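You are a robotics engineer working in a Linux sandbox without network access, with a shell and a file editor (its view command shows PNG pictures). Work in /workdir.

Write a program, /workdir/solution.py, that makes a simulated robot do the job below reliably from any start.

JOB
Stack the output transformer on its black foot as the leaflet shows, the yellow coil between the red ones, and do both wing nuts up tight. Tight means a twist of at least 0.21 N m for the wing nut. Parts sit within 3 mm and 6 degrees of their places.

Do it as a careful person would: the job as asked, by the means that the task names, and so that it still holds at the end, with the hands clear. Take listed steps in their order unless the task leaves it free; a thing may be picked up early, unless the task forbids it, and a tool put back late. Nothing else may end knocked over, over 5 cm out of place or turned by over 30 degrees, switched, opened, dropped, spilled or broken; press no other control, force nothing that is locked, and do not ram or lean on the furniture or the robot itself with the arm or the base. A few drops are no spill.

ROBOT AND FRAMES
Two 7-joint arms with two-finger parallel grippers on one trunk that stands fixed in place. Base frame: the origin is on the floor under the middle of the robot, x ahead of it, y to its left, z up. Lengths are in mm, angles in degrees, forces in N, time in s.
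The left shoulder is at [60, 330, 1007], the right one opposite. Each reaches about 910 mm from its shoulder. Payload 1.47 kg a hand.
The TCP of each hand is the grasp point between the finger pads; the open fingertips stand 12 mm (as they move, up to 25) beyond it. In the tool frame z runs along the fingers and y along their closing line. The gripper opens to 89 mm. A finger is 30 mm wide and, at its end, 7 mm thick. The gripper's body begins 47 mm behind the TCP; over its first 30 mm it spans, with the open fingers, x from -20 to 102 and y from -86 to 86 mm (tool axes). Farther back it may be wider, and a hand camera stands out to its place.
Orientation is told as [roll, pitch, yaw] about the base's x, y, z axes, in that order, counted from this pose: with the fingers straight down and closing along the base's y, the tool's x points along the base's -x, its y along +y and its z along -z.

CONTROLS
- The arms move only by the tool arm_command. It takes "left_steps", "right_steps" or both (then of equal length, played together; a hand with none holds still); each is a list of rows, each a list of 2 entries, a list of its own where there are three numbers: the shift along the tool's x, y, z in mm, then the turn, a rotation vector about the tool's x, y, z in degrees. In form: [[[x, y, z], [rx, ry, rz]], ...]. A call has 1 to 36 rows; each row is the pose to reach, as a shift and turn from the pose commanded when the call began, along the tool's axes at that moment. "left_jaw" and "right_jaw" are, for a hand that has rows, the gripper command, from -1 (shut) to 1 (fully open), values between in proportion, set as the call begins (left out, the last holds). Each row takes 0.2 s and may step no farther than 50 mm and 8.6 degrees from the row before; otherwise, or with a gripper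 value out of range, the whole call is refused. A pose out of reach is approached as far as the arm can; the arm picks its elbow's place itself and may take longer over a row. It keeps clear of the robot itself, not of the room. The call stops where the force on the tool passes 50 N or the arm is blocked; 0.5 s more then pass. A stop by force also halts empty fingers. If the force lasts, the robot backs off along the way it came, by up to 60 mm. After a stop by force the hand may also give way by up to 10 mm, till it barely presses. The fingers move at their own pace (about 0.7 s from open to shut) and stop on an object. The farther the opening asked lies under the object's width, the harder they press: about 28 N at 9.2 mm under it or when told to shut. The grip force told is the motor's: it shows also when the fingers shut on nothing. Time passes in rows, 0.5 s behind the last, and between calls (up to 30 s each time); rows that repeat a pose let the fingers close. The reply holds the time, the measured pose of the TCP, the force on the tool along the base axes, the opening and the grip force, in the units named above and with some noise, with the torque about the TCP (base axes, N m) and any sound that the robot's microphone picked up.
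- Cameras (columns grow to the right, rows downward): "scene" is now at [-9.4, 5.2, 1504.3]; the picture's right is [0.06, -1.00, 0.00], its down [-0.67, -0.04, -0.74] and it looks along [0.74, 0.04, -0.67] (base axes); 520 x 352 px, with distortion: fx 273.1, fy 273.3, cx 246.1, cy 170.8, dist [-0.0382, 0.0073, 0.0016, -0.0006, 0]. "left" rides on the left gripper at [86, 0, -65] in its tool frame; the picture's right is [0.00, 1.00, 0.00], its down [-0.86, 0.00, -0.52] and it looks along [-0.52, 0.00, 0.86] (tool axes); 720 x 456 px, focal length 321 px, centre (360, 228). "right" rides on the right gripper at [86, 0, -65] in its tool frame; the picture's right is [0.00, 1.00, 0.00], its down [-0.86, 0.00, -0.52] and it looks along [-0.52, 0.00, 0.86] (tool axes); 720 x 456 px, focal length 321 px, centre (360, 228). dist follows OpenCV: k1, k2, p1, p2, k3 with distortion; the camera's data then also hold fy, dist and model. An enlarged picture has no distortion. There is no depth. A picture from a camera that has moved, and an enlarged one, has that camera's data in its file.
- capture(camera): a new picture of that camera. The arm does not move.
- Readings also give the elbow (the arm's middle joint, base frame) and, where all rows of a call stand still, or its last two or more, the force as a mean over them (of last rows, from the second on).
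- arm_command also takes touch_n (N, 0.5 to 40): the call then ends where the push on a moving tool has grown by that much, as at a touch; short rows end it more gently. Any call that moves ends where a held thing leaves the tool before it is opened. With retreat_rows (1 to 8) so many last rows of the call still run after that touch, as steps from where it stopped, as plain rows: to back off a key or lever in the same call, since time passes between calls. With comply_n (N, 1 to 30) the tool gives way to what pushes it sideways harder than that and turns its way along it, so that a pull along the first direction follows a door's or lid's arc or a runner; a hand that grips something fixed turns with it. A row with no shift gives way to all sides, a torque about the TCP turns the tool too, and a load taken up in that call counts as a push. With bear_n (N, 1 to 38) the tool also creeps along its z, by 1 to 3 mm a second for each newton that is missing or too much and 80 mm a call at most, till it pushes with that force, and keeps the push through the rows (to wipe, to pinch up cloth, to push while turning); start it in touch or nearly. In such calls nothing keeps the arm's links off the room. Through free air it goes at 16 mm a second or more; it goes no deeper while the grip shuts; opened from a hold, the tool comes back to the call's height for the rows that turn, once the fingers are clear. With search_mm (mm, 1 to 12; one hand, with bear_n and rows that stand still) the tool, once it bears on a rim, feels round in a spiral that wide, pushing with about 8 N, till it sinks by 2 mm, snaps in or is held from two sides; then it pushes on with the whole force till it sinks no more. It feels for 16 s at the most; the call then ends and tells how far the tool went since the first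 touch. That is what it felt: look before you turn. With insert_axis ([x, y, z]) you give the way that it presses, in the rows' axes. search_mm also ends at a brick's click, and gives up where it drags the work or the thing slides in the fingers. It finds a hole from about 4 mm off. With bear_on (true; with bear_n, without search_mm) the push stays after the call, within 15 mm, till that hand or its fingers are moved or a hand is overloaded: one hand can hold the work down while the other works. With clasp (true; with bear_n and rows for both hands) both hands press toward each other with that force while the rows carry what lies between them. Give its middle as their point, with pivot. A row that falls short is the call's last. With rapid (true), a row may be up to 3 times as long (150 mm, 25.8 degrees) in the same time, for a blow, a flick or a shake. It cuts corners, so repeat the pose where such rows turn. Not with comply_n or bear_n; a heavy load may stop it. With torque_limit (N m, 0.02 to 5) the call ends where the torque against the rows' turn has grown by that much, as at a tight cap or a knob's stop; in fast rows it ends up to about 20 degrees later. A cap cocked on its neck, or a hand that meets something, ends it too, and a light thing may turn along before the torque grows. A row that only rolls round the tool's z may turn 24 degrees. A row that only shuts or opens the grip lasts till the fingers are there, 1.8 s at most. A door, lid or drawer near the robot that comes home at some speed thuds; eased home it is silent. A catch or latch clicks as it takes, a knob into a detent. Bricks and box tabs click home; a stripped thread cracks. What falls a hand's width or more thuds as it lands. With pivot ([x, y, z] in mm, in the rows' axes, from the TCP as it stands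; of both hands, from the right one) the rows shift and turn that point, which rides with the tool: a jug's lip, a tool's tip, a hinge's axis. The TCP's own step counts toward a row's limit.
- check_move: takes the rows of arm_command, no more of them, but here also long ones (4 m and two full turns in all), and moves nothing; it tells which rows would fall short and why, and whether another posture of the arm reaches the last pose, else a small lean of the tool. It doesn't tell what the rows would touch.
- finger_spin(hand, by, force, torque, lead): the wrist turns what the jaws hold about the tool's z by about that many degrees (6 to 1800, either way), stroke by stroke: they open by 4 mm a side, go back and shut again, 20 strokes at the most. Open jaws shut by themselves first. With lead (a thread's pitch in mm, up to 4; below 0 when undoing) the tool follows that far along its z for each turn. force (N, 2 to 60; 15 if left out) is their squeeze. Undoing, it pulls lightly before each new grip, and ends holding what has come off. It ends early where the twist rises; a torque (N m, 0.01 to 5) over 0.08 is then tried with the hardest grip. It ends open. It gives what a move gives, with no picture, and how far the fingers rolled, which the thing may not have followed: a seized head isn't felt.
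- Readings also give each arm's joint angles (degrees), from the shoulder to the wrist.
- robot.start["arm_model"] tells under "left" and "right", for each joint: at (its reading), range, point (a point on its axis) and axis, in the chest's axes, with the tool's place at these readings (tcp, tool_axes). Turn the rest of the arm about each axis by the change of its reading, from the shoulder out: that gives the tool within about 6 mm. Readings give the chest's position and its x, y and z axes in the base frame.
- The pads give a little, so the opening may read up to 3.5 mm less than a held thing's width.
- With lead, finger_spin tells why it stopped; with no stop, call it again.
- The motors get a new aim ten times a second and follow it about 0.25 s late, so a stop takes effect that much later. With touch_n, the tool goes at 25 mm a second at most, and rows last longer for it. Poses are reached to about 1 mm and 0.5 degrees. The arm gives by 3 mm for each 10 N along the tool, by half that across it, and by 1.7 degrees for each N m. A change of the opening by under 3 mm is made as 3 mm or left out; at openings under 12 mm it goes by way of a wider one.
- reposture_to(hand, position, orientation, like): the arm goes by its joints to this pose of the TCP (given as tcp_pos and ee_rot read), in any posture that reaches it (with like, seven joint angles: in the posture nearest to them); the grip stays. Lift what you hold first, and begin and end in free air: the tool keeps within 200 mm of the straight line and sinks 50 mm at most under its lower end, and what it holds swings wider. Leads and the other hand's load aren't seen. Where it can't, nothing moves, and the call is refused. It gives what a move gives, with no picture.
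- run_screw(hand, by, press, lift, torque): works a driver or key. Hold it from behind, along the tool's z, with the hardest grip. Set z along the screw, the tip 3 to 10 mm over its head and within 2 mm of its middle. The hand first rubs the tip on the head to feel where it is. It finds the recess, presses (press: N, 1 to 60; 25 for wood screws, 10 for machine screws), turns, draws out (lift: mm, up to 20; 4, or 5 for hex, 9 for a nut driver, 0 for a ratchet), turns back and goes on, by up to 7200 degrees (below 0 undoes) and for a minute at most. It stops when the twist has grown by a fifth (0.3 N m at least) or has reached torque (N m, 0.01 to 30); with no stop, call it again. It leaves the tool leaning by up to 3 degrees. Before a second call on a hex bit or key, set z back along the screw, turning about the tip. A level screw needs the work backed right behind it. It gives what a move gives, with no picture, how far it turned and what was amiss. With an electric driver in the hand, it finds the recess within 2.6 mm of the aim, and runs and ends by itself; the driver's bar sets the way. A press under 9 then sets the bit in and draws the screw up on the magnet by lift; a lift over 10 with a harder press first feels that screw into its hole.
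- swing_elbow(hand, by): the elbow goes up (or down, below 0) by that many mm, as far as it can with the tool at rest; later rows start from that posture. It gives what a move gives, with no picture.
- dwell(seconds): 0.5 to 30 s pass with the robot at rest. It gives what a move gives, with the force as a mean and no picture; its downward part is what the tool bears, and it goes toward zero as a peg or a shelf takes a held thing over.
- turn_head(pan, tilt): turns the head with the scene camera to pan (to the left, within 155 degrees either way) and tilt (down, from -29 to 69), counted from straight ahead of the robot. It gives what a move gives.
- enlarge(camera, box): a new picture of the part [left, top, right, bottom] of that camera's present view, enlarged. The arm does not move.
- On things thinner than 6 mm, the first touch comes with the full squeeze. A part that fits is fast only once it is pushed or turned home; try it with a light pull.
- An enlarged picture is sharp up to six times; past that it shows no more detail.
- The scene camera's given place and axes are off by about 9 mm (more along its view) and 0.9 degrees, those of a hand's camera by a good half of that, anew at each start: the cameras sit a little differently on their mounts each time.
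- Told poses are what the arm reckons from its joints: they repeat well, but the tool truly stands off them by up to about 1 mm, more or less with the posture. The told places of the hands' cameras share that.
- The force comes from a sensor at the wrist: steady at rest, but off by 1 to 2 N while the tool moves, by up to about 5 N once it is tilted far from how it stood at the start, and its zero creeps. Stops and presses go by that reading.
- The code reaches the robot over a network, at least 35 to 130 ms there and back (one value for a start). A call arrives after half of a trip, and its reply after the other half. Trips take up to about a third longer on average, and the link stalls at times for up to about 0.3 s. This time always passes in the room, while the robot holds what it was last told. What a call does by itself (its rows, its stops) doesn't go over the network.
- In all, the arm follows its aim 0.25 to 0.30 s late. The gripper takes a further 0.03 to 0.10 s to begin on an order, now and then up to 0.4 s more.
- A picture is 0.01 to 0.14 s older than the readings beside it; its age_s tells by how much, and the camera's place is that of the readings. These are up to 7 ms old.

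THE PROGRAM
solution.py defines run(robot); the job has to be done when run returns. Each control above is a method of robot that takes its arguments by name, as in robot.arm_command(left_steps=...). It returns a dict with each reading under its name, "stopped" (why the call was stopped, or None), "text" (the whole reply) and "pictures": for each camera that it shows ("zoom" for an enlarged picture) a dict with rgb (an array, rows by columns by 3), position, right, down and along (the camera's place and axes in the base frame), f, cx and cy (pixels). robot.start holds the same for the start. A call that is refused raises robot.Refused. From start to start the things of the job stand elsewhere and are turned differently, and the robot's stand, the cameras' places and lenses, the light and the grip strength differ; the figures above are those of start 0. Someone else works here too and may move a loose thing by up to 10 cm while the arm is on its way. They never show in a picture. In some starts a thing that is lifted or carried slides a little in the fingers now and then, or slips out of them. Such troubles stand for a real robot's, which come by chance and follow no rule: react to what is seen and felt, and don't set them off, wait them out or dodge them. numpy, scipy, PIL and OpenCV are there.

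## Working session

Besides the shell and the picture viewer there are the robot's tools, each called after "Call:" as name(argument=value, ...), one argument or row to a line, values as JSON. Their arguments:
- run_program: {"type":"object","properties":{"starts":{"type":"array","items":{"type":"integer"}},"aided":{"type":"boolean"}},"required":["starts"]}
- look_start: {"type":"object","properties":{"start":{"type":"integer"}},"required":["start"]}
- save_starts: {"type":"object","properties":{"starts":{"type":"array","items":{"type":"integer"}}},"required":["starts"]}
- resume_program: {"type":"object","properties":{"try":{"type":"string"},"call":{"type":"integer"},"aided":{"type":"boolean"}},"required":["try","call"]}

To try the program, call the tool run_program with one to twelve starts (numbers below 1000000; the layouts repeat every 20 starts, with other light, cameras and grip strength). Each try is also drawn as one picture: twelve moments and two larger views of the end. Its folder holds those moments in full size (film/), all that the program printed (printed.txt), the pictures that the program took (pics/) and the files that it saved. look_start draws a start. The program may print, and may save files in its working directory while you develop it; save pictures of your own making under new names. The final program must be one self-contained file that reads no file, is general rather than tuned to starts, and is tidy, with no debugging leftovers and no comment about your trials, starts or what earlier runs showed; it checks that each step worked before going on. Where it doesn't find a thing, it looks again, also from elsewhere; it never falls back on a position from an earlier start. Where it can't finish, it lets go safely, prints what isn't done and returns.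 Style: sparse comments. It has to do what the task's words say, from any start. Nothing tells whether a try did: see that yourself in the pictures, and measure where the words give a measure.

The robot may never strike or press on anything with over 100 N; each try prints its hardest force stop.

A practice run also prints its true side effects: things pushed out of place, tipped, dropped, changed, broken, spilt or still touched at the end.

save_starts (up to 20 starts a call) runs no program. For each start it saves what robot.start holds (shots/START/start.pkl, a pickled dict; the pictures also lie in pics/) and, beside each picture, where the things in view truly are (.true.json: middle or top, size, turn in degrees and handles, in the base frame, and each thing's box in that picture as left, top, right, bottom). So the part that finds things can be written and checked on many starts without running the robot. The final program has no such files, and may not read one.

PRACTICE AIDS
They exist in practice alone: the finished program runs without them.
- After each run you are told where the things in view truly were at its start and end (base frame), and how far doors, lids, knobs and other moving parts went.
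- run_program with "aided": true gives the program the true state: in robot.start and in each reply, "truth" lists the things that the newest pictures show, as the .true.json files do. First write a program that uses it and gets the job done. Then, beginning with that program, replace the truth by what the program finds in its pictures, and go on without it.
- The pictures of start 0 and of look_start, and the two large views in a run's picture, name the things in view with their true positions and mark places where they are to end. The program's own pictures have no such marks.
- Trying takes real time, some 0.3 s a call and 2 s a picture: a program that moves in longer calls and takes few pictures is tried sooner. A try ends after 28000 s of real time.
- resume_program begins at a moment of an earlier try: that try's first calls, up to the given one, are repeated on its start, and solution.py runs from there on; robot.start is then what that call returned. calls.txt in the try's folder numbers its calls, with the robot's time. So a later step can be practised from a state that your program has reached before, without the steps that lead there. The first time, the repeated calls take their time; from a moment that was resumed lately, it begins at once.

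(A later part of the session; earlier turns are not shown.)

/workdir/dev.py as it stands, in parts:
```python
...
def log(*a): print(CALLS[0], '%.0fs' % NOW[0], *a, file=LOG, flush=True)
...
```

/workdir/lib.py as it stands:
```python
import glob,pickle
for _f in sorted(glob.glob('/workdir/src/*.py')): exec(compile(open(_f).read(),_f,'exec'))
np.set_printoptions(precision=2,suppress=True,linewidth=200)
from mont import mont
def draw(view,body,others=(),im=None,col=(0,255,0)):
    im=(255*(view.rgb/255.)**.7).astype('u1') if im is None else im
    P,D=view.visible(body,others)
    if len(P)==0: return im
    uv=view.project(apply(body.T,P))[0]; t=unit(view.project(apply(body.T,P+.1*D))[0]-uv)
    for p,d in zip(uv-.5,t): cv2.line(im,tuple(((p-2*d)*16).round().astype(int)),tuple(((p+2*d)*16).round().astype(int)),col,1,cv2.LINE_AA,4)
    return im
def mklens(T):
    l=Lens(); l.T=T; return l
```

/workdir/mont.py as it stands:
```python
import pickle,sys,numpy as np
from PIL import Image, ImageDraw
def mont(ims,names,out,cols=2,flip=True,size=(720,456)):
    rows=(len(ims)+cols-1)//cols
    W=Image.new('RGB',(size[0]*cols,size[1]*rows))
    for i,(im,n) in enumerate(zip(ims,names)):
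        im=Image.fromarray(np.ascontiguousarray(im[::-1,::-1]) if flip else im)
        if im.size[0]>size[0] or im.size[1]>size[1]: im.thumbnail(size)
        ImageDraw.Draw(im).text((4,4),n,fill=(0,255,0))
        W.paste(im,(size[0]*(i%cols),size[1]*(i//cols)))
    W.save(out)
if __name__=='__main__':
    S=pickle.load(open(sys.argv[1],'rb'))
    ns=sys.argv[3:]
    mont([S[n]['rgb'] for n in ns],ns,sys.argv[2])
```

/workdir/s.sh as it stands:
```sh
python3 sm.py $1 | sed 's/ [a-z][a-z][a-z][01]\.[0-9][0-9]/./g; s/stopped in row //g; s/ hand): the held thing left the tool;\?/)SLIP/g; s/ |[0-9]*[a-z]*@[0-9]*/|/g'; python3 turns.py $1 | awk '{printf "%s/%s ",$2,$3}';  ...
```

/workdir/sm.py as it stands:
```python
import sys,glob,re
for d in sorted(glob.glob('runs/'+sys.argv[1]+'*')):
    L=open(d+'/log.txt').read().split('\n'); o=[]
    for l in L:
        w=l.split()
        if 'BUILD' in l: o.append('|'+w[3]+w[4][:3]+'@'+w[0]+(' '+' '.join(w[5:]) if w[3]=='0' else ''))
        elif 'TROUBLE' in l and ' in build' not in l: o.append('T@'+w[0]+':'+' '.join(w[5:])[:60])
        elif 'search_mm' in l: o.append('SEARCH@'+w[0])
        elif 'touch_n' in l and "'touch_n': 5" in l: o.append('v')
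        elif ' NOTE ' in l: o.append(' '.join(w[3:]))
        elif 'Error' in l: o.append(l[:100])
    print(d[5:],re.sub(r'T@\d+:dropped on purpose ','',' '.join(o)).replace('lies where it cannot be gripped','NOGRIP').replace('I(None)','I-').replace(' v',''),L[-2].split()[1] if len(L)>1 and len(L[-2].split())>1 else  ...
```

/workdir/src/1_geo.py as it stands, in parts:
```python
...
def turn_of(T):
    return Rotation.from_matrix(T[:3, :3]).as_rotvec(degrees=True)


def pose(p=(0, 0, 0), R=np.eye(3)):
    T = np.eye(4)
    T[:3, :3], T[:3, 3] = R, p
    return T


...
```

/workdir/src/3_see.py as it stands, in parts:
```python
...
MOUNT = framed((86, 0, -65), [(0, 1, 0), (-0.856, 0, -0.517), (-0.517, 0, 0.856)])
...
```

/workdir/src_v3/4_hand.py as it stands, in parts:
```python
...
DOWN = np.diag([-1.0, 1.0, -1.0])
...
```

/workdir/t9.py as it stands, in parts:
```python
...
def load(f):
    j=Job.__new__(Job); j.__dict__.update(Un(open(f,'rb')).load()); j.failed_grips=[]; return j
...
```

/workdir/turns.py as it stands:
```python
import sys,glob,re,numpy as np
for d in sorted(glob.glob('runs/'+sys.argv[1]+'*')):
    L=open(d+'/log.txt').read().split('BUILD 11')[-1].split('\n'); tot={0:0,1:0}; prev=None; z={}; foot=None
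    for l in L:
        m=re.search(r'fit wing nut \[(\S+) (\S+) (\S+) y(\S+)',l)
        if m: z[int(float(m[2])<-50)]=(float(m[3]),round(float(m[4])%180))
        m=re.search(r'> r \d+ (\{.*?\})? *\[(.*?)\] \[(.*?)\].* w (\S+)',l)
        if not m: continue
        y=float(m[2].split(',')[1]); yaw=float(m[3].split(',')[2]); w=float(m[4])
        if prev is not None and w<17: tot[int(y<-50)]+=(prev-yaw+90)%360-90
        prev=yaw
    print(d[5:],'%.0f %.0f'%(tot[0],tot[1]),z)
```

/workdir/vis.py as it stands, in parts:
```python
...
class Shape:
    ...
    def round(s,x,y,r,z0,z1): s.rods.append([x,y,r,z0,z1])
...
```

Call:
run_program(
  starts=[141,142,146],
)

```text
start 141: the program ran to its end; ended at 1031 s after 518 calls; force stops 0; side effects: none; picture: runs/056_start141/film.png
truly, at the start (base frame, mm): three-legged iron core middle [756.0, 170.0, 782.0], turned -90.0 degrees; red coil middle [706.0, 305.0, 763.0], turned -90.0 degrees; yellow coil middle [788.0, 305.0, 763.0], turned -90.0 degrees; red coil middle [624.0, 305.0, 763.0], turned -90.0 degrees; iron bar middle [656.0, 170.0, 771.0], turned -90.0 degrees; steel clamp channel middle [711.0, -260.0, 768.0], turned -90.0 degrees; terminal strip middle [781.0, -260.0, 770.0], turned -90.0 degrees; white collar middle [641.0, -230.0, 764.0], turned -90.0 degrees; white collar middle [641.0, -290.0, 764.0], turned -90.0 degrees; wing nut middle [691.0, -410.0, 766.0], turned -20.0 degrees; wing nut middle [771.0, -410.0, 766.0], turned 10.0 degrees; folded teal t-shirt middle [707.0, -633.0, 774.0], turned -89.0 degrees; transformer foot middle [696.0, -50.0, 808.0], turned -90.0 degrees; folded teal t-shirt middle [713.0, -628.0, 754.0], turned -91.0 degrees; transformer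 board middle [686.0, -50.0, 758.0], turned -90.0 degrees
truly, at the end (base frame, mm): three-legged iron core middle [696.0, -50.0, 786.0], turned -90.0 degrees; red coil middle [697.0, -51.0, 780.0], turned -90.0 degrees; yellow coil middle [697.0, -51.0, 792.0], turned -90.0 degrees; red coil middle [696.0, -51.0, 804.0], turned -90.0 degrees; iron bar middle [697.0, -50.0, 818.0], turned -90.0 degrees; steel clamp channel middle [696.0, -49.0, 821.0], turned -90.0 degrees; terminal strip middle [781.0, -260.0, 770.0], turned -90.0 degrees; white collar middle [696.0, -104.0, 834.0], turned -36.0 degrees; wing nut middle [691.0, -410.0, 766.0], turned -20.0 degrees; teal t-shirt middle [684.0, 491.0, 789.0], its own corners (two of the hem, then the upper outer ends) [[692.0, 398.0, 748.0], [665.0, 502.0, 747.0], [813.0, 411.0, 757.0], [624.0, 422.0, 746.0]], the middle of its top edge [716.0, 602.0, 750.0], 12% lying open; folded teal t-shirt middle [707.0, -633.0, 774.0], turned -89.0 degrees; folded teal t-shirt middle [713.0, -628.0, 754.0], turned -91.0 degrees; transformer foot middle [696.0, -50.0, 808.0], turned -90.0 degrees; transformer board middle [686.0, -50.0, 758.0], turned -90.0 degrees
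Stopped: the collar could not be placed. Not done: collar, strip, wing nut, wing nut, tightening the wing nuts

start 142: the program ran to its end; ended at 836 s after 485 calls; force stops 0; side effects: none; picture: runs/056_start142/film.png
truly, at the start (base frame, mm): three-legged iron core middle [756.0, 170.0, 782.0], turned -90.0 degrees; red coil middle [706.0, 305.0, 763.0], turned -90.0 degrees; yellow coil middle [788.0, 305.0, 763.0], turned -90.0 degrees; red coil middle [624.0, 305.0, 763.0], turned -90.0 degrees; iron bar middle [656.0, 170.0, 771.0], turned -90.0 degrees; steel clamp channel middle [711.0, -260.0, 768.0], turned -90.0 degrees; terminal strip middle [781.0, -260.0, 770.0], turned -90.0 degrees; white collar middle [641.0, -230.0, 764.0], turned -90.0 degrees; white collar middle [641.0, -290.0, 764.0], turned -90.0 degrees; wing nut middle [771.0, -410.0, 766.0], turned 10.0 degrees
truly, at the end (base frame, mm): three-legged iron core middle [696.0, -51.0, 786.0], turned -90.0 degrees; red coil middle [696.0, -51.0, 780.0], turned -91.0 degrees; yellow coil middle [696.0, -51.0, 792.0], turned -90.0 degrees; red coil middle [696.0, -51.0, 804.0], turned -91.0 degrees; iron bar middle [696.0, -51.0, 818.0], turned -91.0 degrees; steel clamp channel middle [696.0, -50.0, 821.0], turned -91.0 degrees; terminal strip middle [697.0, -50.0, 846.0], turned -91.0 degrees; wing nut middle [697.0, 4.0, 854.0], turned -14.0 degrees; teal t-shirt middle [684.0, 491.0, 789.0], its own corners (two of the hem, then the upper outer ends) [[692.0, 398.0, 748.0], [665.0, 502.0, 747.0], [813.0, 411.0, 757.0], [624.0, 422.0, 746.0]], the middle of its top edge [716.0, 602.0, 750.0], 12% lying open; folded teal t-shirt middle [707.0,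 -633.0, 774.0], turned -89.0 degrees; folded teal t-shirt middle [713.0, -628.0, 754.0], turned -91.0 degrees; transformer foot middle [696.0, -50.0, 808.0], turned -91.0 degrees; transformer board middle [686.0, -50.0, 758.0], turned -90.0 degrees

start 146: the program ran to its end; ended at 718 s after 423 calls; force stops 0; side effects: none; picture: runs/056_start146/film.png
truly, at the start (base frame, mm): three-legged iron core middle [756.0, 170.0, 782.0], turned -90.0 degrees; red coil middle [706.0, 305.0, 763.0], turned -90.0 degrees; yellow coil middle [788.0, 305.0, 763.0], turned -90.0 degrees; red coil middle [624.0, 305.0, 763.0], turned -90.0 degrees; iron bar middle [656.0, 170.0, 771.0], turned -90.0 degrees; steel clamp channel middle [711.0, -260.0, 768.0], turned -90.0 degrees; terminal strip middle [781.0, -260.0, 770.0], turned -90.0 degrees; white collar middle [641.0, -230.0, 764.0], turned -90.0 degrees; white collar middle [641.0, -290.0, 764.0], turned -90.0 degrees; wing nut middle [771.0, -410.0, 766.0], turned 10.0 degrees; transformer foot middle [696.0, -50.0, 808.0], turned -90.0 degrees; transformer board middle [686.0, -50.0, 758.0], turned -90.0 degrees; folded teal t-shirt middle [707.0, -633.0, 774.0], turned -89.0 degrees; folded teal t-shirt middle [713.0, -628.0, 754.0], turned -91.0 degrees
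truly, at the end (base frame, mm): three-legged iron core middle [696.0, -51.0, 786.0], turned -90.0 degrees; red coil middle [696.0, -52.0, 780.0], turned -90.0 degrees; yellow coil middle [696.0, -52.0, 792.0], turned -89.0 degrees; red coil middle [696.0, -52.0, 804.0], turned -90.0 degrees; iron bar middle [696.0, -51.0, 818.0], turned -91.0 degrees; steel clamp channel middle [696.0, -51.0, 821.0], turned -91.0 degrees; terminal strip middle [696.0, -50.0, 846.0], turned -90.0 degrees; white collar middle [697.0, 3.0, 834.0], turned -61.0 degrees; wing nut middle [696.0, 3.0, 854.0], turned -29.0 degrees; teal t-shirt middle [684.0, 491.0, 789.0], its own corners (two of the hem, then the upper outer ends) [[692.0, 398.0, 748.0], [665.0, 502.0, 747.0], [813.0, 411.0, 757.0], [624.0, 422.0, 746.0]], the middle of its top edge [716.0, 602.0, 750.0], 12% lying open; folded teal t-shirt middle [707.0, -633.0, 774.0], turned -89.0 degrees; folded teal t-shirt middle [713.0, -628.0, 754.0], turned -91.0 degrees; transformer foot middle [696.0, -51.0, 808.0], turned -90.0 degrees; transformer board middle [686.0, -50.0, 758.0], turned -90.0 degrees
```

```bash
cd /workdir; ./s.sh 056 | cut -c1-900; echo; grep -v "  > " runs/056_start141/log.txt | head -110 | cut -c1-170
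```

```text
056_start141 v|..........| T@51:the red coil is not where it was I(0.99,0)|||| SEARCH@136| SEARCH@151| SEARCH@166 T@170:the collar does not sit in its place I(0.70,1) SEARCH@190 SEARCH@191 T@195:the collar does not sit in its place I(0.75,2) SEARCH@215 SEARCH@216 T@220:the collar does not sit in its place I(0.72,3) SEARCH@240 SEARCH@241 T@245:the collar does not sit in its place I(0.70,1) SEARCH@265 SEARCH@266 T@270:the collar does not sit in its place I(0.68,4) PUT I(0.80,2) T@299:the collar is not where it was I(0.80,1) T@310:the collar is not where it was I(0.78,3) T@321:the collar is not where it was I(0.81,1) T@332:the collar is not where it was I(0.75,2) T@343:the collar is not where it was I(0.77,2) SEARCH@365 SEARCH@366 T@370:the collar does not sit in its place I(0.70,2) SEARCH@390 SEARCH@391 T@395:the collar does not sit in its place I(0.74,1) SEARCH@415 SEARCH@416 T@420:the co
056_start142 v|........... T@34:4 (left)SLIP  I(0.88,108) PUT I(0.89,0)||||||||| T@204:20 (right)SLIP I(0.95,1)| T@236:26 (right)SLIP I(0.95,0)| R R t t t t T T T 836s
056_start146 v|...........||||||| SEARCH@145|||| R R t t t t T T T 718s
-30/-72 2316/2308 2314/2322 Stopped: the collar could not be placed. Not done: collar, strip, wing nut, wing nut, tightening the wing nuts

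6 8s      fit - [658.7 148.2 994.3 y179.1 t22.1] 1.00 z005
8 8s      fit foot [697.5 -49.5 757.1 y90.0 t0.0] 0.76 z008
12 22s      fit - [662.6 -249.8 993.0 y180.0 t22.2] 1.00 z011
25 64s   felt 751.6
30 75s   felt 756.6
30 75s BUILD 0 core cor1.17 yel1.31 cha1.19 col1.06 bar0.92 str1.10 col1.08 red1.37 red1.34 bar1.32
30 75s   plan ('left', [0, 13, 0])
35 80s      fit foot [696.5 -49.6 756.5 y90.0 t0.0] 0.78 z033
35 80s      fit foot [696.5 -49.6 756.5 y90.0 t0.0] 0.73 z033
37 86s      fit core [756.7 170.4 756.7 y89.9 t0.0] 0.92 z037
37 86s   pinch [756.7 172.3 799.6 y89.9 t13.0] [25.4 14.  34.8]
43 98s      fit core [695.9 -49.5 790.7 y89.5 t0.3] 0.87 z043
43 98s      fit core [695.9 -48.9 790.3 y89.4 t0.6] 0.81 z043
43 98s      fit foot [696.5 -49.6 756.5 y89.8 t0.0] 0.86 z043
43 98s   held [  8.24  -0.2  -42.56  -0.27 -12.98  -0.26]
49 107s      fit core [696.6 -49.8 760.7 y90.0 t0.0] 0.74 z049
49 107s      fit foot [696.7 -49.5 756.6 y89.9 t0.0] 0.74 z049
49 107s   seat off [-0.32  0.11  0.13 -0.02 -0.05  0.11]
49 107s BUILD 1 red coil 
49 107s   plan ('left', [0, 14, 0])
51 110s      fit red coil [709.7 304.0 756.4 y90.0 t0.0] 0.16 z051
51 110s TROUBLE in take the red coil is not where it was
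60 125s      lying red coil [722. 254. 763.] 0.99[722.0 252.3 756.7 y88.5 t0.1] 0.57[721.9 253.6 755.4 y-1.4 t5.6] [56, 58, 60]
60 125s   NOTE I(0.99,0)
60 125s   plan ('left', [0, 14, 0])
62 134s      fit red coil [722.2 252.1 756.7 y88.6 t0.0] 0.99 z062
62 134s   pinch [722.3 256.5 782.1 y88.6 t14.0] [54.  14.  10.8]
68 146s      fit red coil [696.0 -49.6 827.2 y90.1 t0.3] 0.81 z068
68 146s      fit red coil [696.0 -49.0 826.4 y90.1 t1.0] 0.94 z068
68 146s      fit core [696.6 -50.0 760.7 y90.0 t0.1] 0.85 z068
68 146s   held [  3.05  -0.08 -26.26   0.02 -14.72  -0.01]
74 156s      fit red coil [697.2 -50.8 774.2 y90.0 t0.0] 1.00 z074
74 156s      fit core [696.7 -50.5 761.5 y90.1 t0.1] 0.86 z074
74 156s   seat off [-0.28 -0.56  0.    0.01  0.02 -0.11]
74 156s BUILD 2 yellow coil 
74 156s   plan ('left', [180, 14, 0])
76 160s      fit yellow coil [788.8 305.6 757.1 y-90.1 t0.0] 1.00 z076
76 160s   pinch [788.8 309.9 782.6 y89.9 t14.0] [54.  14.  10.8]
82 173s      fit yellow coil [696.6 -50.4 828.0 y90.1 t0.4] 0.31 z082
82 173s      fit yellow coil [696.9 -50.3 824.8 y89.9 t3.9] 0.82 z082
82 173s      fit core [696.7 -50.2 761.5 y90.1 t0.0] 0.55 z082
82 173s   held [  3.53  -0.01 -30.25   0.1  -17.67  -0.1 ]
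84 174s      fit yellow coil [696.1 -50.6 827.6 y90.0 t0.2] 0.83 z084
84 174s      fit yellow coil [696.1 -50.6 827.6 y90.0 t0.1] 0.83 z084
84 174s      fit core [696.7 -50.4 761.5 y90.1 t0.0] 0.50 z084
84 174s   held [  3.52  -0.01 -30.25   0.12 -17.62  -0.06]
90 184s      fit yellow coil [697.0 -50.8 786.4 y90.1 t0.0] 1.00 z090
90 184s      fit core [696.7 -50.4 761.6 y90.0 t0.0] 0.86 z090
90 184s   seat off [-0.3  -0.31  0.    0.01  0.07  0.03]
90 184s BUILD 3 red coil 
90 184s   plan ('left', [0, 14, 0])
92 188s      fit red coil [624.6 305.6 756.5 y90.0 t0.0] 0.96 z092
92 188s   pinch [624.6 309.9 782.0 y90.0 t14.0] [54.  14.  10.8]
98 199s      fit red coil [696.7 -50.5 828.9 y90.1 t0.1] 0.82 z098
98 199s      fit red coil [696.7 -50.5 828.9 y90.1 t0.1] 0.82 z098
98 199s      fit core [696.5 -50.5 761.6 y89.9 t0.1] 0.55 z098
98 199s   held [  2.12  -0.07 -25.99  -0.05 -13.92  -0.11]
104 208s      fit red coil [696.2 -50.8 798.3 y89.8 t0.0] 1.00 z104
104 208s      fit core [696.5 -50.5 761.4 y90.0 t0.1] 0.84 z104
104 208s   seat off [-0.19  0.3   0.    0.03  0.08 -0.16]
104 208s BUILD 4 bar 
104 208s   plan ('left', [0, 14, 0])
106 210s      fit bar [656.6 168.4 767.4 y89.9 t0.0] 0.89 z106
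106 210s   pinch [656.6 173.2 794.9 y89.9 t14.0] [25.4 14.  12.2]
112 221s      fit bar [696.9 -50.6 827.2 y89.8 t0.1] 0.51 z112
112 221s      fit bar [696.9 -48.3 824.7 y89.9 t0.2] 0.89 z112
112 221s      fit foot [696.7 -49.5 756.6 y89.9 t0.0] 0.91 z112
112 221s   held [  4.62   0.08 -30.16  -0.03 -14.05  -0.2 ]
114 222s      fit bar [696.3 -49.5 829.0 y89.7 t0.3] 0.89 z114
114 222s      fit bar [696.3 -49.5 828.9 y89.7 t0.3] 0.86 z114
114 222s      fit foot [696.5 -49.5 756.6 y90.0 t0.0] 0.94 z114
114 222s   held [  4.56   0.04 -30.08  -0.13 -13.98  -0.28]
120 230s      fit bar [696.8 -49.7 811.6 y90.5 t0.0] 0.79 z120
120 230s      fit foot [696.4 -49.4 756.6 y90.0 t0.0] 0.88 z120
120 230s   seat off [-0.3  -0.39  0.2  -0.01  0.01  0.52]
120 230s BUILD 5 channel 
120 230s   plan ('right', [180, 0, 180])
125 238s      fit foot [694.9 -49.7 751.8 y89.8 t0.0] 0.63 z123
125 238s      fit foot [694.8 -49.7 751.8 y89.8 t0.0] 0.51 z123
127 243s      fit channel [710.7 -262.6 757.5 y89.8 t0.0] 0.84 z127
127 243s   pinch [710.7 -262.6 782.5 y-90.2 t0.0] [33.  14.  11.4]
133 255s      fit channel [694.9 -49.6 870.6 y-90.6 t0.1] 0.71 z133
133 255s      fit channel [694.9 -49.2 870.0 y-90.5 t0.9] 0.64 z133
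133 255s      fit foot [694.9 -49.7 751.8 y90.0 t0.0] 0.29 z133
133 255s   held [ -2.43  -0.22 -25.03  -0.07  -0.11  -0.26]
140 268s      fit channel [695.5 -50.0 810.3 y-89.9 t0.1] 0.53 z140
140 268s      fit foot [695.5 -49.8 751.8 y90.1 t0.0] 0.56 z140
140 268s   seat off [  -0.23   -0.02    0.44    0.09    0.01 -179.99]
140 268s BUILD 6 collar 
140 268s   plan ('right', [90, 4, 120])
142 272s      fit collar [638.3 -289.8 751.8 y90.0 t0.0] 0.95 z142
142 272s   pinch [637.0 -289.8 779.6 y180.0 t4.0] [16.   14.   11.94]
148 285s      fit collar [695.0 3.7 871.7 y-149.9 t0.3] 0.84 z148
148 285s      fit collar [695.0 3.7 871.6 y-149.9 t0.7] 0.84 z148
148 285s      fit foot [695.2 -49.6 751.8 y90.4 t0.0] 0.47 z148
148 285s   held [  0.08  -0.17 -27.41  -0.2   -3.92   0.06]
155 299s      fit collar [694.4 2.7 822.3 y-149.6 t0.0] 0.91 z155
155 299s      fit foot [694.9 -49.7 751.9 y90.6 t0.0] 0.23 z155
155 299s   seat off [ -1.63  -0.04   0.45  -0.    -0.02 119.74]
155 299s BUILD 7 collar 
155 299s   plan ('right', [90, 0, 120])
157 302s      fit collar [637.5 -229.8 751.9 y90.0 t0.0] 0.94 z157
157 302s   pinch [637.5 -229.8 778.8 y180.0 t0.0] [16.   14.   11.94]
163 313s      fit collar [694.9 -103.5 872.1 y-149.3 t0.2] 0.83 z163
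163 313s      fit collar [695.9 -103.0 873.2 y-149.3 t0.3] 0.92 z163
163 313s      fit foot [695.2 -49.8 751.8 y90.9 t0.0] 0.64 z163
163 313s   held [ -2.44  -0.03 -26.59   0.22   0.24   0.01]
170 326s      fit collar [697.3 -103.7 821.6 y-149.3 t0.0] 0.39 z170
170 326s      fit foot [695.5 -49.6 751.8 y91.2 t0.0] 0.37 z170
170 326s TROUBLE in confirm the collar does not sit in its place
```

```bash
cd /workdir && grep "  > " runs/056_start141/log.txt | head -40 | cut -c1-200; cat t9.py | head -30
```

```text
1 2s    > l 9 {'left_jaw': 1.0} [519.6, 250.7, 1101.5] [0.1, 0.2, 0.1] F [0.0, 0.1, 0.6] Tz 0.01 w 88.9 
2 4s    > r 3 {'right_jaw': 1.0} [520.0, -249.8, 1030.5] [-0.2, 0.0, -0.1] F [-0.2, -0.5, 0.0] Tz 0.0 w 88.9 
3 7s    > l 0  [658.0, 147.2, 995.0] [0.3, 22.1, 179.1] F [0.0, -0.1, 0.6] Tz 0.01 w 88.9 
4 8s    > l 2  [658.1, 147.5, 994.6] [-0.3, 22.0, 179.0] F [0.3, -0.1, 0.5] Tz 0.0 w 88.9 
9 21s    > r 0  [663.2, -249.6, 996.5] [-0.1, 22.1, 179.8] F [0.2, 0.2, -0.1] Tz -0.01 w 88.9 
10 22s    > r 2  [663.2, -250.5, 998.3] [0.0, 22.2, 179.9] F [0.0, 0.3, 0.3] Tz -0.02 w 88.9 
14 28s    > r 4  [663.5, -360.8, 1003.1] [0.0, 21.6, -179.9] F [0.3, 0.3, 0.0] Tz -0.02 w 88.9 
16 34s    > l 4  [661.5, 259.4, 997.9] [-0.3, 22.0, 179.9] F [0.4, 0.1, 0.3] Tz -0.01 w 88.9 
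18 43s    > r 4  [603.0, -270.7, 1002.3] [0.0, 21.9, -179.8] F [0.4, -0.3, 0.5] Tz 0.01 w 88.9 
20 49s    > l 4  [601.8, 169.4, 997.2] [-0.2, 21.9, 180.0] F [0.1, 0.3, 0.4] Tz -0.02 w 88.9 
22 57s    > l 4 {'left_jaw': 1.0} [567.4, 269.7, 987.8] [0.1, 0.1, -178.4] F [0.1, 0.1, 0.1] Tz 0.0 w 88.9 
23 60s    > r 10 {'right_jaw': -0.64} [569.9, -50.4, 808.7] [0.1, 0.0, -179.9] F [-0.1, 0.0, 0.2] Tz 0.0 w 15.7 
24 63s    > r 17 {'touch_n': 5.0} [569.7, -50.3, 782.3] [0.1, 0.0, -179.9] F [-0.3, -0.3, 0.9] Tz 0.0 w 15.7 stopped in row 16 (right hand): the force on the tool changed by as much as was asked; the 
25 64s    > r 2  [569.4, -50.8, 801.6] [0.1, 0.0, -179.9] F [0.2, 0.1, 0.4] Tz 0.0 w 15.7 
26 66s    > r 4  [569.9, -50.3, 916.1] [0.1, 0.1, -179.9] F [-0.1, 0.1, 0.5] Tz 0.0 w 15.7 
27 68s    > r 9 {'right_jaw': 1.0} [568.8, -371.4, 992.1] [-0.1, 0.1, 161.5] F [0.1, 0.0, 0.0] Tz 0.0 w 88.5 
28 71s    > l 12 {'left_jaw': -0.64} [569.3, -50.1, 804.6] [0.0, 0.0, -179.9] F [0.1, 0.5, 0.1] Tz 0.0 w 15.7 
29 74s    > l 17 {'touch_n': 5.0} [569.1, -50.3, 782.4] [0.0, 0.0, -179.9] F [-0.1, 0.2, 0.5] Tz 0.0 w 15.7 stopped in row 12 (left hand): the force on the tool changed by as much as was asked; the co
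30 75s    > l 2  [568.9, -50.1, 802.5] [0.0, 0.0, -179.9] F [0.3, 0.3, 0.0] Tz 0.0 w 15.7 
31 77s    > l 4  [568.6, -50.1, 910.5] [0.0, 0.0, -179.9] F [0.3, 0.5, -0.4] Tz 0.0 w 15.7 
32 78s    > l 4 {'left_jaw': 1.0} [636.7, -51.0, 969.7] [0.2, 14.8, -179.8] F [0.5, 0.3, 0.2] Tz -0.01 w 88.9 
34 80s    > l 9 {'left_jaw': 1.0} [675.3, -48.6, 910.1] [5.1, 1.0, -130.1] F [0.4, 0.4, 0.3] Tz -0.01 w 88.9 
36 86s    > l 21 {'left_jaw': 1.0} [758.1, 171.6, 860.7] [-0.2, 13.1, 90.2] F [0.3, 0.2, -0.2] Tz -0.01 w 88.9 
38 87s    > l 4 {'left_jaw': -0.11} [756.2, 171.3, 837.9] [-0.1, 13.0, 89.6] F [0.0, 0.1, -0.1] Tz 0.0 w 39.2 
39 90s    > l 11 {'touch_n': 6} [755.6, 171.7, 800.0] [-0.1, 13.0, 90.1] F [0.2, 0.1, -0.1] Tz 0.0 w 39.2 
40 91s    > l 1 {'left_jaw': -1.0} [755.9, 171.7, 800.3] [-0.1, 13.0, 90.1] F [1.9, -0.1, 0.2] Tz -0.01 w 24.8 
41 93s    > l 4  [756.2, 171.7, 803.7] [0.0, 13.0, 90.1] F [0.3, 0.1, -5.5] Tz -0.01 w 24.8 
42 98s    > l 22  [695.7, -48.4, 834.4] [0.2, 12.7, 89.8] F [0.2, 0.3, -5.4] Tz -0.02 w 24.8 
44 99s    > l 4  [696.0, -48.9, 815.2] [0.4, 13.0, 90.2] F [0.2, 0.2, -5.4] Tz -0.02 w 24.8 
45 102s    > l 11 {'touch_n': 5.0} [696.4, -48.4, 804.4] [0.5, 13.0, 90.2] F [0.6, 0.8, -4.1] Tz -0.01 w 24.8 stopped in row 11 (left hand): the force on the tool changed by as much as was asked; the 
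46 103s    > l 1 {'left_jaw': -0.2} [696.5, -48.5, 804.7] [0.4, 13.1, 90.2] F [0.3, 0.3, 0.2] Tz -0.01 w 35.7 
47 105s    > l 7  [695.3, -48.8, 891.5] [-1.3, 13.6, 89.8] F [0.4, 0.3, -0.1] Tz -0.02 w 35.7 
48 107s    > l 1 {'left_jaw': 1.0} [695.4, -48.6, 891.6] [-1.3, 13.6, 89.9] F [0.3, 0.5, -0.2] Tz -0.02 w 88.9 
50 110s    > l 13 {'left_jaw': 1.0} [706.3, 308.9, 818.2] [0.0, 14.0, 90.0] F [0.3, 0.2, -0.1] Tz -0.02 w 88.9 
52 111s    > l 3  [706.2, 309.3, 843.4] [-0.1, 14.0, 90.0] F [0.2, 0.2, 0.0] Tz -0.02 w 88.9 
53 115s    > l 14 {'left_jaw': 1.0} [706.9, 305.6, 912.5] [0.1, 0.1, 177.8] F [0.2, 0.1, 0.2] Tz -0.01 w 88.9 
55 118s    > l 12 {'left_jaw': 1.0} [720.6, 253.3, 894.9] [-0.1, 0.1, 98.6] F [0.3, 0.1, -0.2] Tz 0.0 w 88.9 
57 121s    > l 13 {'left_jaw': 1.0} [721.0, 253.6, 895.4] [0.2, 0.1, 173.6] F [0.4, 0.3, 0.0] Tz 0.0 w 88.9 
59 125s    > l 13 {'left_jaw': 1.0} [721.8, 253.0, 895.3] [0.0, -0.2, -111.5] F [0.0, 0.3, 0.1] Tz 0.0 w 88.9 
61 134s    > l 25 {'left_jaw': 1.0} [722.7, 256.0, 819.5] [0.1, 14.0, 88.6] F [0.2, 0.1, 0.1] Tz -0.01 w 88.9 
from lib import *
import io,sys
SINGLE = {'K' + k.name: k for k in LOOSE + (FOOT,)}; SINGLE.update({'P%d' % i: p for i, p in enumerate(LEAFLET)}); SINGLE.update({'S' + k.name: k.shape for k in LOOSE + (FOOT,)})
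SINGLE.update(dict(Lens=Lens, Part=Part, Body=Body, View=View, Hand=Hand, Shape=Shape, robot=None))
class Un(pickle.Unpickler):
    def persistent_load(s, k): return SINGLE[k]
def load(f):
    j=Job.__new__(Job); j.__dict__.update(Un(open(f,'rb')).load()); j.failed_grips=[]; return j
if __name__=='__main__':
  for run in sys.argv[1:]:
    fs=sorted(glob.glob(run+'/state*.pkl'))[:11]
    out=[]
    for f,place in zip(fs,LEAFLET):
        j=load(f); j.loose=[]; both=j.hands
        res=''
        for h,y in ((both[0],170),(both[1],-260)):
            j.hands=[h]
            p=Part(place.kind,step(600,y,j.floor,rz=90))
            pl=j.plan(p,place); res+=h.side[0]+(str(pl[2]) if pl else '--')
        out.append(place.kind.name[:4]+':'+res)
    print(run[-7:],both[0].shoulder.round(),' '.join(out))
```

```bash
cd /workdir && cat lib.py | head -20; cat > t13.py <<'E'
from lib import *
import sys,re
for d in sorted(glob.glob('runs/'+sys.argv[1]+'*')):
    try: P=pickle.load(open(d+'/fits.pkl','rb'))
    except Exception: continue
    reads={}
    for l in open(d+'/log.txt'):
        m=re.match(r'(\d+) \S+ +> ([lr]) \d+ (\{.*?\})? *\[(.*?)\] \[(.*?)\] F',l)
        if m: reads[int(m[1])]=(m[2],np.array(eval(m[4])),np.array(eval(m[5])))
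    out={'l':[],'r':[]}
    for n,v,_ in P:
        if n-1 in reads:
            s,p,r=reads[n-1]; T=v['told']@inv(MOUNT); o=T[:3,3]-p
            R=Rotation.from_euler('xyz',r,degrees=True).as_matrix()@DOWN
            out[s].append(np.r_[o,o@T[:3,:3],turn_of(inv(pose(R=R))@T),n,r[1:]])
    if len(sys.argv)>2:
        for o in out[sys.argv[2]][:25]: print(o.round(1))
    else: print(d[5:],*[(s,np.median(o,0)[:3].round(1).tolist(),np.median(o,0)[3:9].round(1).tolist()) for s,o in out.items() if o])
E
python3 t13.py 056; python3 t13.py 054; python3 t13.py 056_start141 r
```

```text
import glob,pickle
for _f in sorted(glob.glob('/workdir/src/*.py')): exec(compile(open(_f).read(),_f,'exec'))
np.set_printoptions(precision=2,suppress=True,linewidth=200)
from mont import mont
def draw(view,body,others=(),im=None,col=(0,255,0)):
    im=(255*(view.rgb/255.)**.7).astype('u1') if im is None else im
    P,D=view.visible(body,others)
    if len(P)==0: return im
    uv=view.project(apply(body.T,P))[0]; t=unit(view.project(apply(body.T,P+.1*D))[0]-uv)
    for p,d in zip(uv-.5,t): cv2.line(im,tuple(((p-2*d)*16).round().astype(int)),tuple(((p+2*d)*16).round().astype(int)),col,1,cv2.LINE_AA,4)
    return im
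def mklens(T):
    l=Lens(); l.T=T; return l
056_start141 ('l', [0.2, 0.4, -0.5], [-0.3, -0.2, 0.4, 0.0, 0.0, 0.0]) ('r', [-1.9, -0.4, -4.5], [-2.0, -0.6, 4.5, -0.0, 0.0, 0.0])
056_start142 ('l', [1.0, -0.5, -0.5], [0.5, -0.9, 0.6, 0.1, -0.1, -0.0]) ('r', [1.2, -0.1, -0.1], [0.9, 0.6, 0.1, 0.0, 0.1, -0.0])
056_start146 ('l', [0.0, 0.4, -0.6], [-0.4, 0.0, 0.5, 0.0, 0.0, -0.1]) ('r', [0.3, 0.7, -0.0], [0.7, -0.2, 0.1, 0.0, -0.0, -0.1])
054_start128 ('l', [1.0, -0.5, -0.4], [0.4, -0.9, 0.5, 0.1, -0.0, 0.1]) ('r', [1.0, 0.2, -0.2], [0.9, 0.4, 0.2, -0.0, 0.1, 0.1])
054_start129 ('l', [0.3, 0.6, -0.5], [-0.7, -0.3, 0.4, -0.0, 0.0, 0.0]) ('r', [0.3, 1.1, -0.1], [0.8, -0.6, 0.1, 0.0, -0.0, 0.0])
054_start130 ('l', [-0.1, -1.3, -0.5], [1.1, 0.1, 0.8, -0.0, -0.0, 0.1]) ('r', [0.0, -0.7, -0.1], [-0.2, 0.5, 0.1, -0.0, -0.0, 0.1])
054_start131 ('l', [0.9, 0.0, -0.5], [-0.0, -0.8, 0.6, -0.0, -0.1, -0.1]) ('r', [1.2, 0.6, -0.0], [1.2, 0.4, 0.1, 0.0, 0.0, -0.0])
054_start132 ('l', [-0.4, -1.1, -0.4], [0.9, 0.5, 0.6, -0.1, -0.1, 0.0]) ('r', [-0.3, -0.5, -0.1], [-0.1, 0.1, 0.1, 0.1, -0.0, 0.0])
054_start133 ('l', [-1.0, -0.1, -0.5], [-0.0, 0.9, 0.4, -0.1, -0.1, 0.0]) ('r', [-0.8, 0.3, -0.1], [-0.3, -0.6, 0.1, 0.1, 0.0, 0.0])
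054_start134 ('l', [-0.8, -0.8, -0.5], [0.6, 0.8, 0.7, -0.0, -0.1, 0.1]) ('r', [-0.8, -0.2, -0.0], [-0.2, -0.3, 0.0, 0.0, 0.0, 0.1])
054_start135 ('l', [0.1, 0.6, -0.6], [-0.7, -0.1, 0.5, 0.0, 0.0, -0.0]) ('r', [0.2, 1.0, -0.0], [0.8, -0.5, 0.0, -0.0, -0.0, -0.0])
054_start136 ('l', [-0.8, 0.1, -0.4], [-0.2, 0.8, 0.4, 0.0, -0.1, 0.0]) ('r', [-0.6, 0.4, -0.2], [-0.0, -0.5, 0.1, 0.0, 0.0, 0.0])
054_start137 ('l', [0.6, 0.3, -0.4], [-0.2, -0.6, 0.4, 0.0, -0.0, 0.1]) ('r', [0.6, 0.7, -0.2], [0.8, -0.3, 0.2, 0.0, 0.0, 0.1])
054_start138 ('l', [-0.1, -1.1, -0.5], [1.0, 0.2, 0.7, -0.0, -0.0, 0.1]) ('r', [-0.1, -0.5, -0.2], [-0.2, 0.2, 0.2, 0.0, -0.0, 0.1])
054_start139 ('l', [0.6, -0.7, -0.4], [0.6, -0.5, 0.6, 0.0, 0.0, -0.0]) ('r', [0.9, -0.1, -0.1], [0.6, 0.5, 0.1, -0.0, 0.0, -0.1])
[ -0.6   0.7  -5.3  -2.5  -0.7   4.6   0.   -0.   -0.   11.   22.2 179.9]
[ -1.    0.5  -4.6  -2.1  -0.5   4.2  -0.    0.1   0.  123.   15.  179.8]
[ -1.2   2.2  -4.6  -2.5  -0.5   4.6   0.    0.   -0.  125.   -0.1 129.8]
[  0.   -1.7  -4.2  -1.7   0.    4.2  -0.1  -0.   -0.  127.    0.1 -90.1]
[ -0.2  -1.6  -4.5  -1.6  -0.2   4.5   0.   -0.    0.  133.    0.1 -90.3]
[  0.1  -1.8  -4.6  -1.8   0.    4.6   0.   -0.    0.  140.    0.2 -89.8]
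[ -1.8   0.8  -4.8  -2.1  -0.8   4.7  -0.    0.1   0.  142.    3.9 180. ]
[  -1.6   -0.5   -4.6   -2.    -0.4    4.4   -0.    -0.     0.1  148.     4.2 -149.9]
[  -1.8    0.    -4.7   -1.9   -0.9    4.5    0.    -0.    -0.   155.     4.4 -149.7]
[  -2.5    0.6   -4.3   -2.5   -0.6    4.3   -0.     0.     0.1  157.    -0.1 -179.9]
[  -2.2   -0.3   -4.3   -2.1   -0.9    4.3    0.     0.     0.   163.     0.  -149.3]
[  -2.    -0.4   -4.6   -2.    -0.6    4.6    0.    -0.1   -0.   170.     0.4 -149.3]
[  0.2  -1.8  -5.1  -1.8   0.    5.1  -0.    0.   -0.  173.    0.1 -85.4]
[  -2.2   -0.2   -4.6   -2.2   -0.6    4.6   -0.     0.     0.   175.     0.1 -160.3]
[ -1.5   2.7  -4.6  -3.1  -0.3   4.6  -0.    0.1  -0.  177.   -0.1 124.5]
[  -2.2   -0.5   -4.5   -2.1   -0.7    4.5    0.     0.     0.   179.     0.2 -149.8]
[  -1.9   -0.4   -4.6   -1.8   -0.6    4.6   -0.     0.    -0.   185.     0.  -148.9]
[  -1.9   -0.5   -4.5   -1.9   -0.6    4.5    0.     0.     0.   187.    -0.4 -148.7]
[  -2.2   -0.4   -4.3   -2.1   -0.9    4.3   -0.    -0.     0.   195.     0.3 -148.7]
[  0.1  -1.5  -4.6  -1.5  -0.    4.6  -0.   -0.    0.  198.    0.  -85.4]
[  -2.3   -0.4   -4.6   -2.3   -0.4    4.6   -0.     0.     0.   200.     0.  -160.4]
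[ -1.5   2.4  -4.5  -2.8  -0.2   4.5   0.    0.   -0.  202.   -0.1 124.6]
[  -2.1   -0.1   -4.2   -1.9   -0.9    4.2   -0.     0.1    0.   204.    -0.2 -150. ]
[  -1.9   -0.6   -4.4   -1.9   -0.5    4.4    0.     0.    -0.   210.     0.1 -148.7]
[  -1.9   -0.6   -4.4   -1.9   -0.5    4.4    0.    -0.     0.   212.    -0.6 -148.9]
```

```bash
cd /workdir && ls shots | tr '\n' ' '; python3 - <<'E'
import pickle,glob
s=pickle.load(open(sorted(glob.glob('shots/*/start.pkl'))[0],'rb'))
print(list(s)); print({k:[(a,b) for a,b in v.items() if a!='rgb'] for k,v in s['pictures'].items()}); print(s.get('text'))
print(s['arm_model']['right'])
E
python3 - <<'E'
import json,glob,collections
c=collections.Counter()
for f in glob.glob('runs/*/pics/000_left.json')+glob.glob('runs/*/pics/000_right.json'):
    j=json.load(open(f)); c[(f.split('_')[-1],j['f'],j['cx'],j['cy'],'dist' in j)]+=1
print(c)
E
```

```text
0 1 10 11 12 13 14 15 16 17 18 19 2 3 4 5 6 7 8 9 ['stopped', 'text', 'time_s', 'left_tcp_pos', 'left_ee_rot', 'left_contact_force', 'left_ft_torque', 'left_gripper_width', 'left_finger_force', 'left_joint angles', 'left_elbow', 'right_tcp_pos', 'right_ee_rot', 'right_contact_force', 'right_ft_torque', 'right_gripper_width', 'right_finger_force', 'right_joint angles', 'right_elbow', 'chest position', 'chest axes', 'head pan, tilt', 'pictures', 'arm_model']
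{'scene': [('position', array([  -9.4,    5.2, 1504.3])), ('right', array([ 0.0556, -0.9985,  0.    ])), ('down', array([-0.6722, -0.0374, -0.7395])), ('along', array([ 0.7383,  0.0411, -0.6732])), ('f', 273.1), ('cx', 246.1), ('cy', 170.8), ('fy', 273.3), ('dist', array([-0.0382,  0.0073,  0.0016, -0.0006,  0.    ])), ('model', 'radial'), ('age_s', 0.109)], 'right': [('position', array([ 333.8, -263.7, 1170.4])), ('right', array([0.0016, 1.    , 0.001 ])), ('down', array([ 0.856 , -0.0019,  0.517 ])), ('along', array([ 0.517, -0.   , -0.856])), ('f', 321.0), ('cx', 360.0), ('cy', 228.0), ('age_s', 0.103)], 'left': [('position', array([ 401.6,  217.7, 1060.6])), ('right', array([6.e-04, 1.e+00, 5.e-04])), ('down', array([ 8.574e-01, -7.000e-04,  5.146e-01])), ('along', array([ 5.146e-01,  2.000e-04, -8.574e-01])), ('f', 321.0), ('cx', 360.0), ('cy', 228.0), ('age_s', 0.088)]}
time_s: 0.0
left_tcp_pos: [487.6, 216.7, 995.9]
left_ee_rot: [0.0, 0.1, -0.1]
left_contact_force: [0.0, 0.0, 0.0]
left_ft_torque: [0.0, 0.0, 0.0]
left_gripper_width: 88.7
left_finger_force: 0.1
left_joint angles: [68.7, -10.0, -50.8, 118.8, -8.3, 67.9, -158.5]
left_elbow: [91.9, 361.1, 1300.9]
right_tcp_pos: [420.3, -264.6, 1105.4]
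right_ee_rot: [0.0, 0.0, -0.1]
right_contact_force: [0.0, 0.0, 0.0]
right_ft_torque: [0.0, 0.0, 0.0]
right_gripper_width: 88.7
right_finger_force: 0.2
right_joint angles: [88.6, -44.5, -49.9, 112.8, -32.7, 98.0, -136.7]
right_elbow: [95.0, -512.0, 1240.1]
chest position: [0.1, 0.0, 1007.1]
chest axes: [[1.0, -0.0004, 0.0], [0.0004, 1.0, 0.0], [0.0, 0.0, 1.0]]
head pan, tilt: [3.2, 42.3]
{'at': [88.56, -44.47, -49.85, 112.81, -32.72, 97.98, -136.71], 'range': [[-175.0, 175.0], [-116.0, 118.0], [-175.0, 175.0], [-3.0, 181.0], [-175.0, 175.0], [-95.0, 178.0], [-175.0, 175.0]], 'point': [[60.0, -330.0, 0.0], [60.0, -330.0, 0.0], [54.8, -535.2, 209.1], [95.6, -512.0, 232.8], [364.9, -316.7, 345.2], [364.9, -316.7, 345.2], [420.3, -264.6, 248.3]], 'axis': [[0.0, 0.0, 1.0], [-0.9997, 0.0252, 0.0], [-0.0176, -0.7003, 0.7136], [-0.6308, 0.5616, 0.5355], [0.7219, 0.6778, 0.1396], [-0.6845, 0.729, 0.0003], [0.0004, 0.0008, -1.0]], 'slides': [False, False, False, False, False, False, False], 'tcp': [420.4, -264.5, 98.5], 'tool_axes': [[-1.0, 0.0017, -0.0004], [0.0017, 1.0, 0.0008], [0.0004, 0.0008, -1.0]]}
Counter({('left.json', 321.0, 360.0, 228.0, False): 158, ('right.json', 321.0, 360.0, 228.0, False): 158})
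```

Call:
save_starts(
  starts=[141,161,181,201,202,203,204,205,206,207,208,209,210,211,212,213,214,215,216,217],
)

```text
shots/141: start.pkl, pics/000_scene.true.json, pics/000_right.true.json, pics/000_left.true.json
shots/161: start.pkl, pics/000_scene.true.json, pics/000_right.true.json, pics/000_left.true.json
shots/181: start.pkl, pics/000_scene.true.json, pics/000_right.true.json, pics/000_left.true.json
shots/201: start.pkl, pics/000_scene.true.json, pics/000_right.true.json, pics/000_left.true.json
shots/202: start.pkl, pics/000_scene.true.json, pics/000_right.true.json, pics/000_left.true.json
shots/203: start.pkl, pics/000_scene.true.json, pics/000_right.true.json, pics/000_left.true.json
shots/204: start.pkl, pics/000_scene.true.json, pics/000_right.true.json, pics/000_left.true.json
shots/205: start.pkl, pics/000_scene.true.json, pics/000_right.true.json, pics/000_left.true.json
shots/206: start.pkl, pics/000_scene.true.json, pics/000_right.true.json, pics/000_left.true.json
shots/207: start.pkl, pics/000_scene.true.json, pics/000_right.true.json, pics/000_left.true.json
shots/208: start.pkl, pics/000_scene.true.json, pics/000_right.true.json, pics/000_left.true.json
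shots/209: start.pkl, pics/000_scene.true.json, pics/000_right.true.json, pics/000_left.true.json
shots/210: start.pkl, pics/000_scene.true.json, pics/000_right.true.json, pics/000_left.true.json
shots/211: start.pkl, pics/000_scene.true.json, pics/000_right.true.json, pics/000_left.true.json
shots/212: start.pkl, pics/000_scene.true.json, pics/000_right.true.json, pics/000_left.true.json
shots/213: start.pkl, pics/000_scene.true.json, pics/000_right.true.json, pics/000_left.true.json
shots/214: start.pkl, pics/000_scene.true.json, pics/000_right.true.json, pics/000_left.true.json
shots/215: start.pkl, pics/000_scene.true.json, pics/000_right.true.json, pics/000_left.true.json
shots/216: start.pkl, pics/000_scene.true.json, pics/000_right.true.json, pics/000_left.true.json
shots/217: start.pkl, pics/000_scene.true.json, pics/000_right.true.json, pics/000_left.true.json
```

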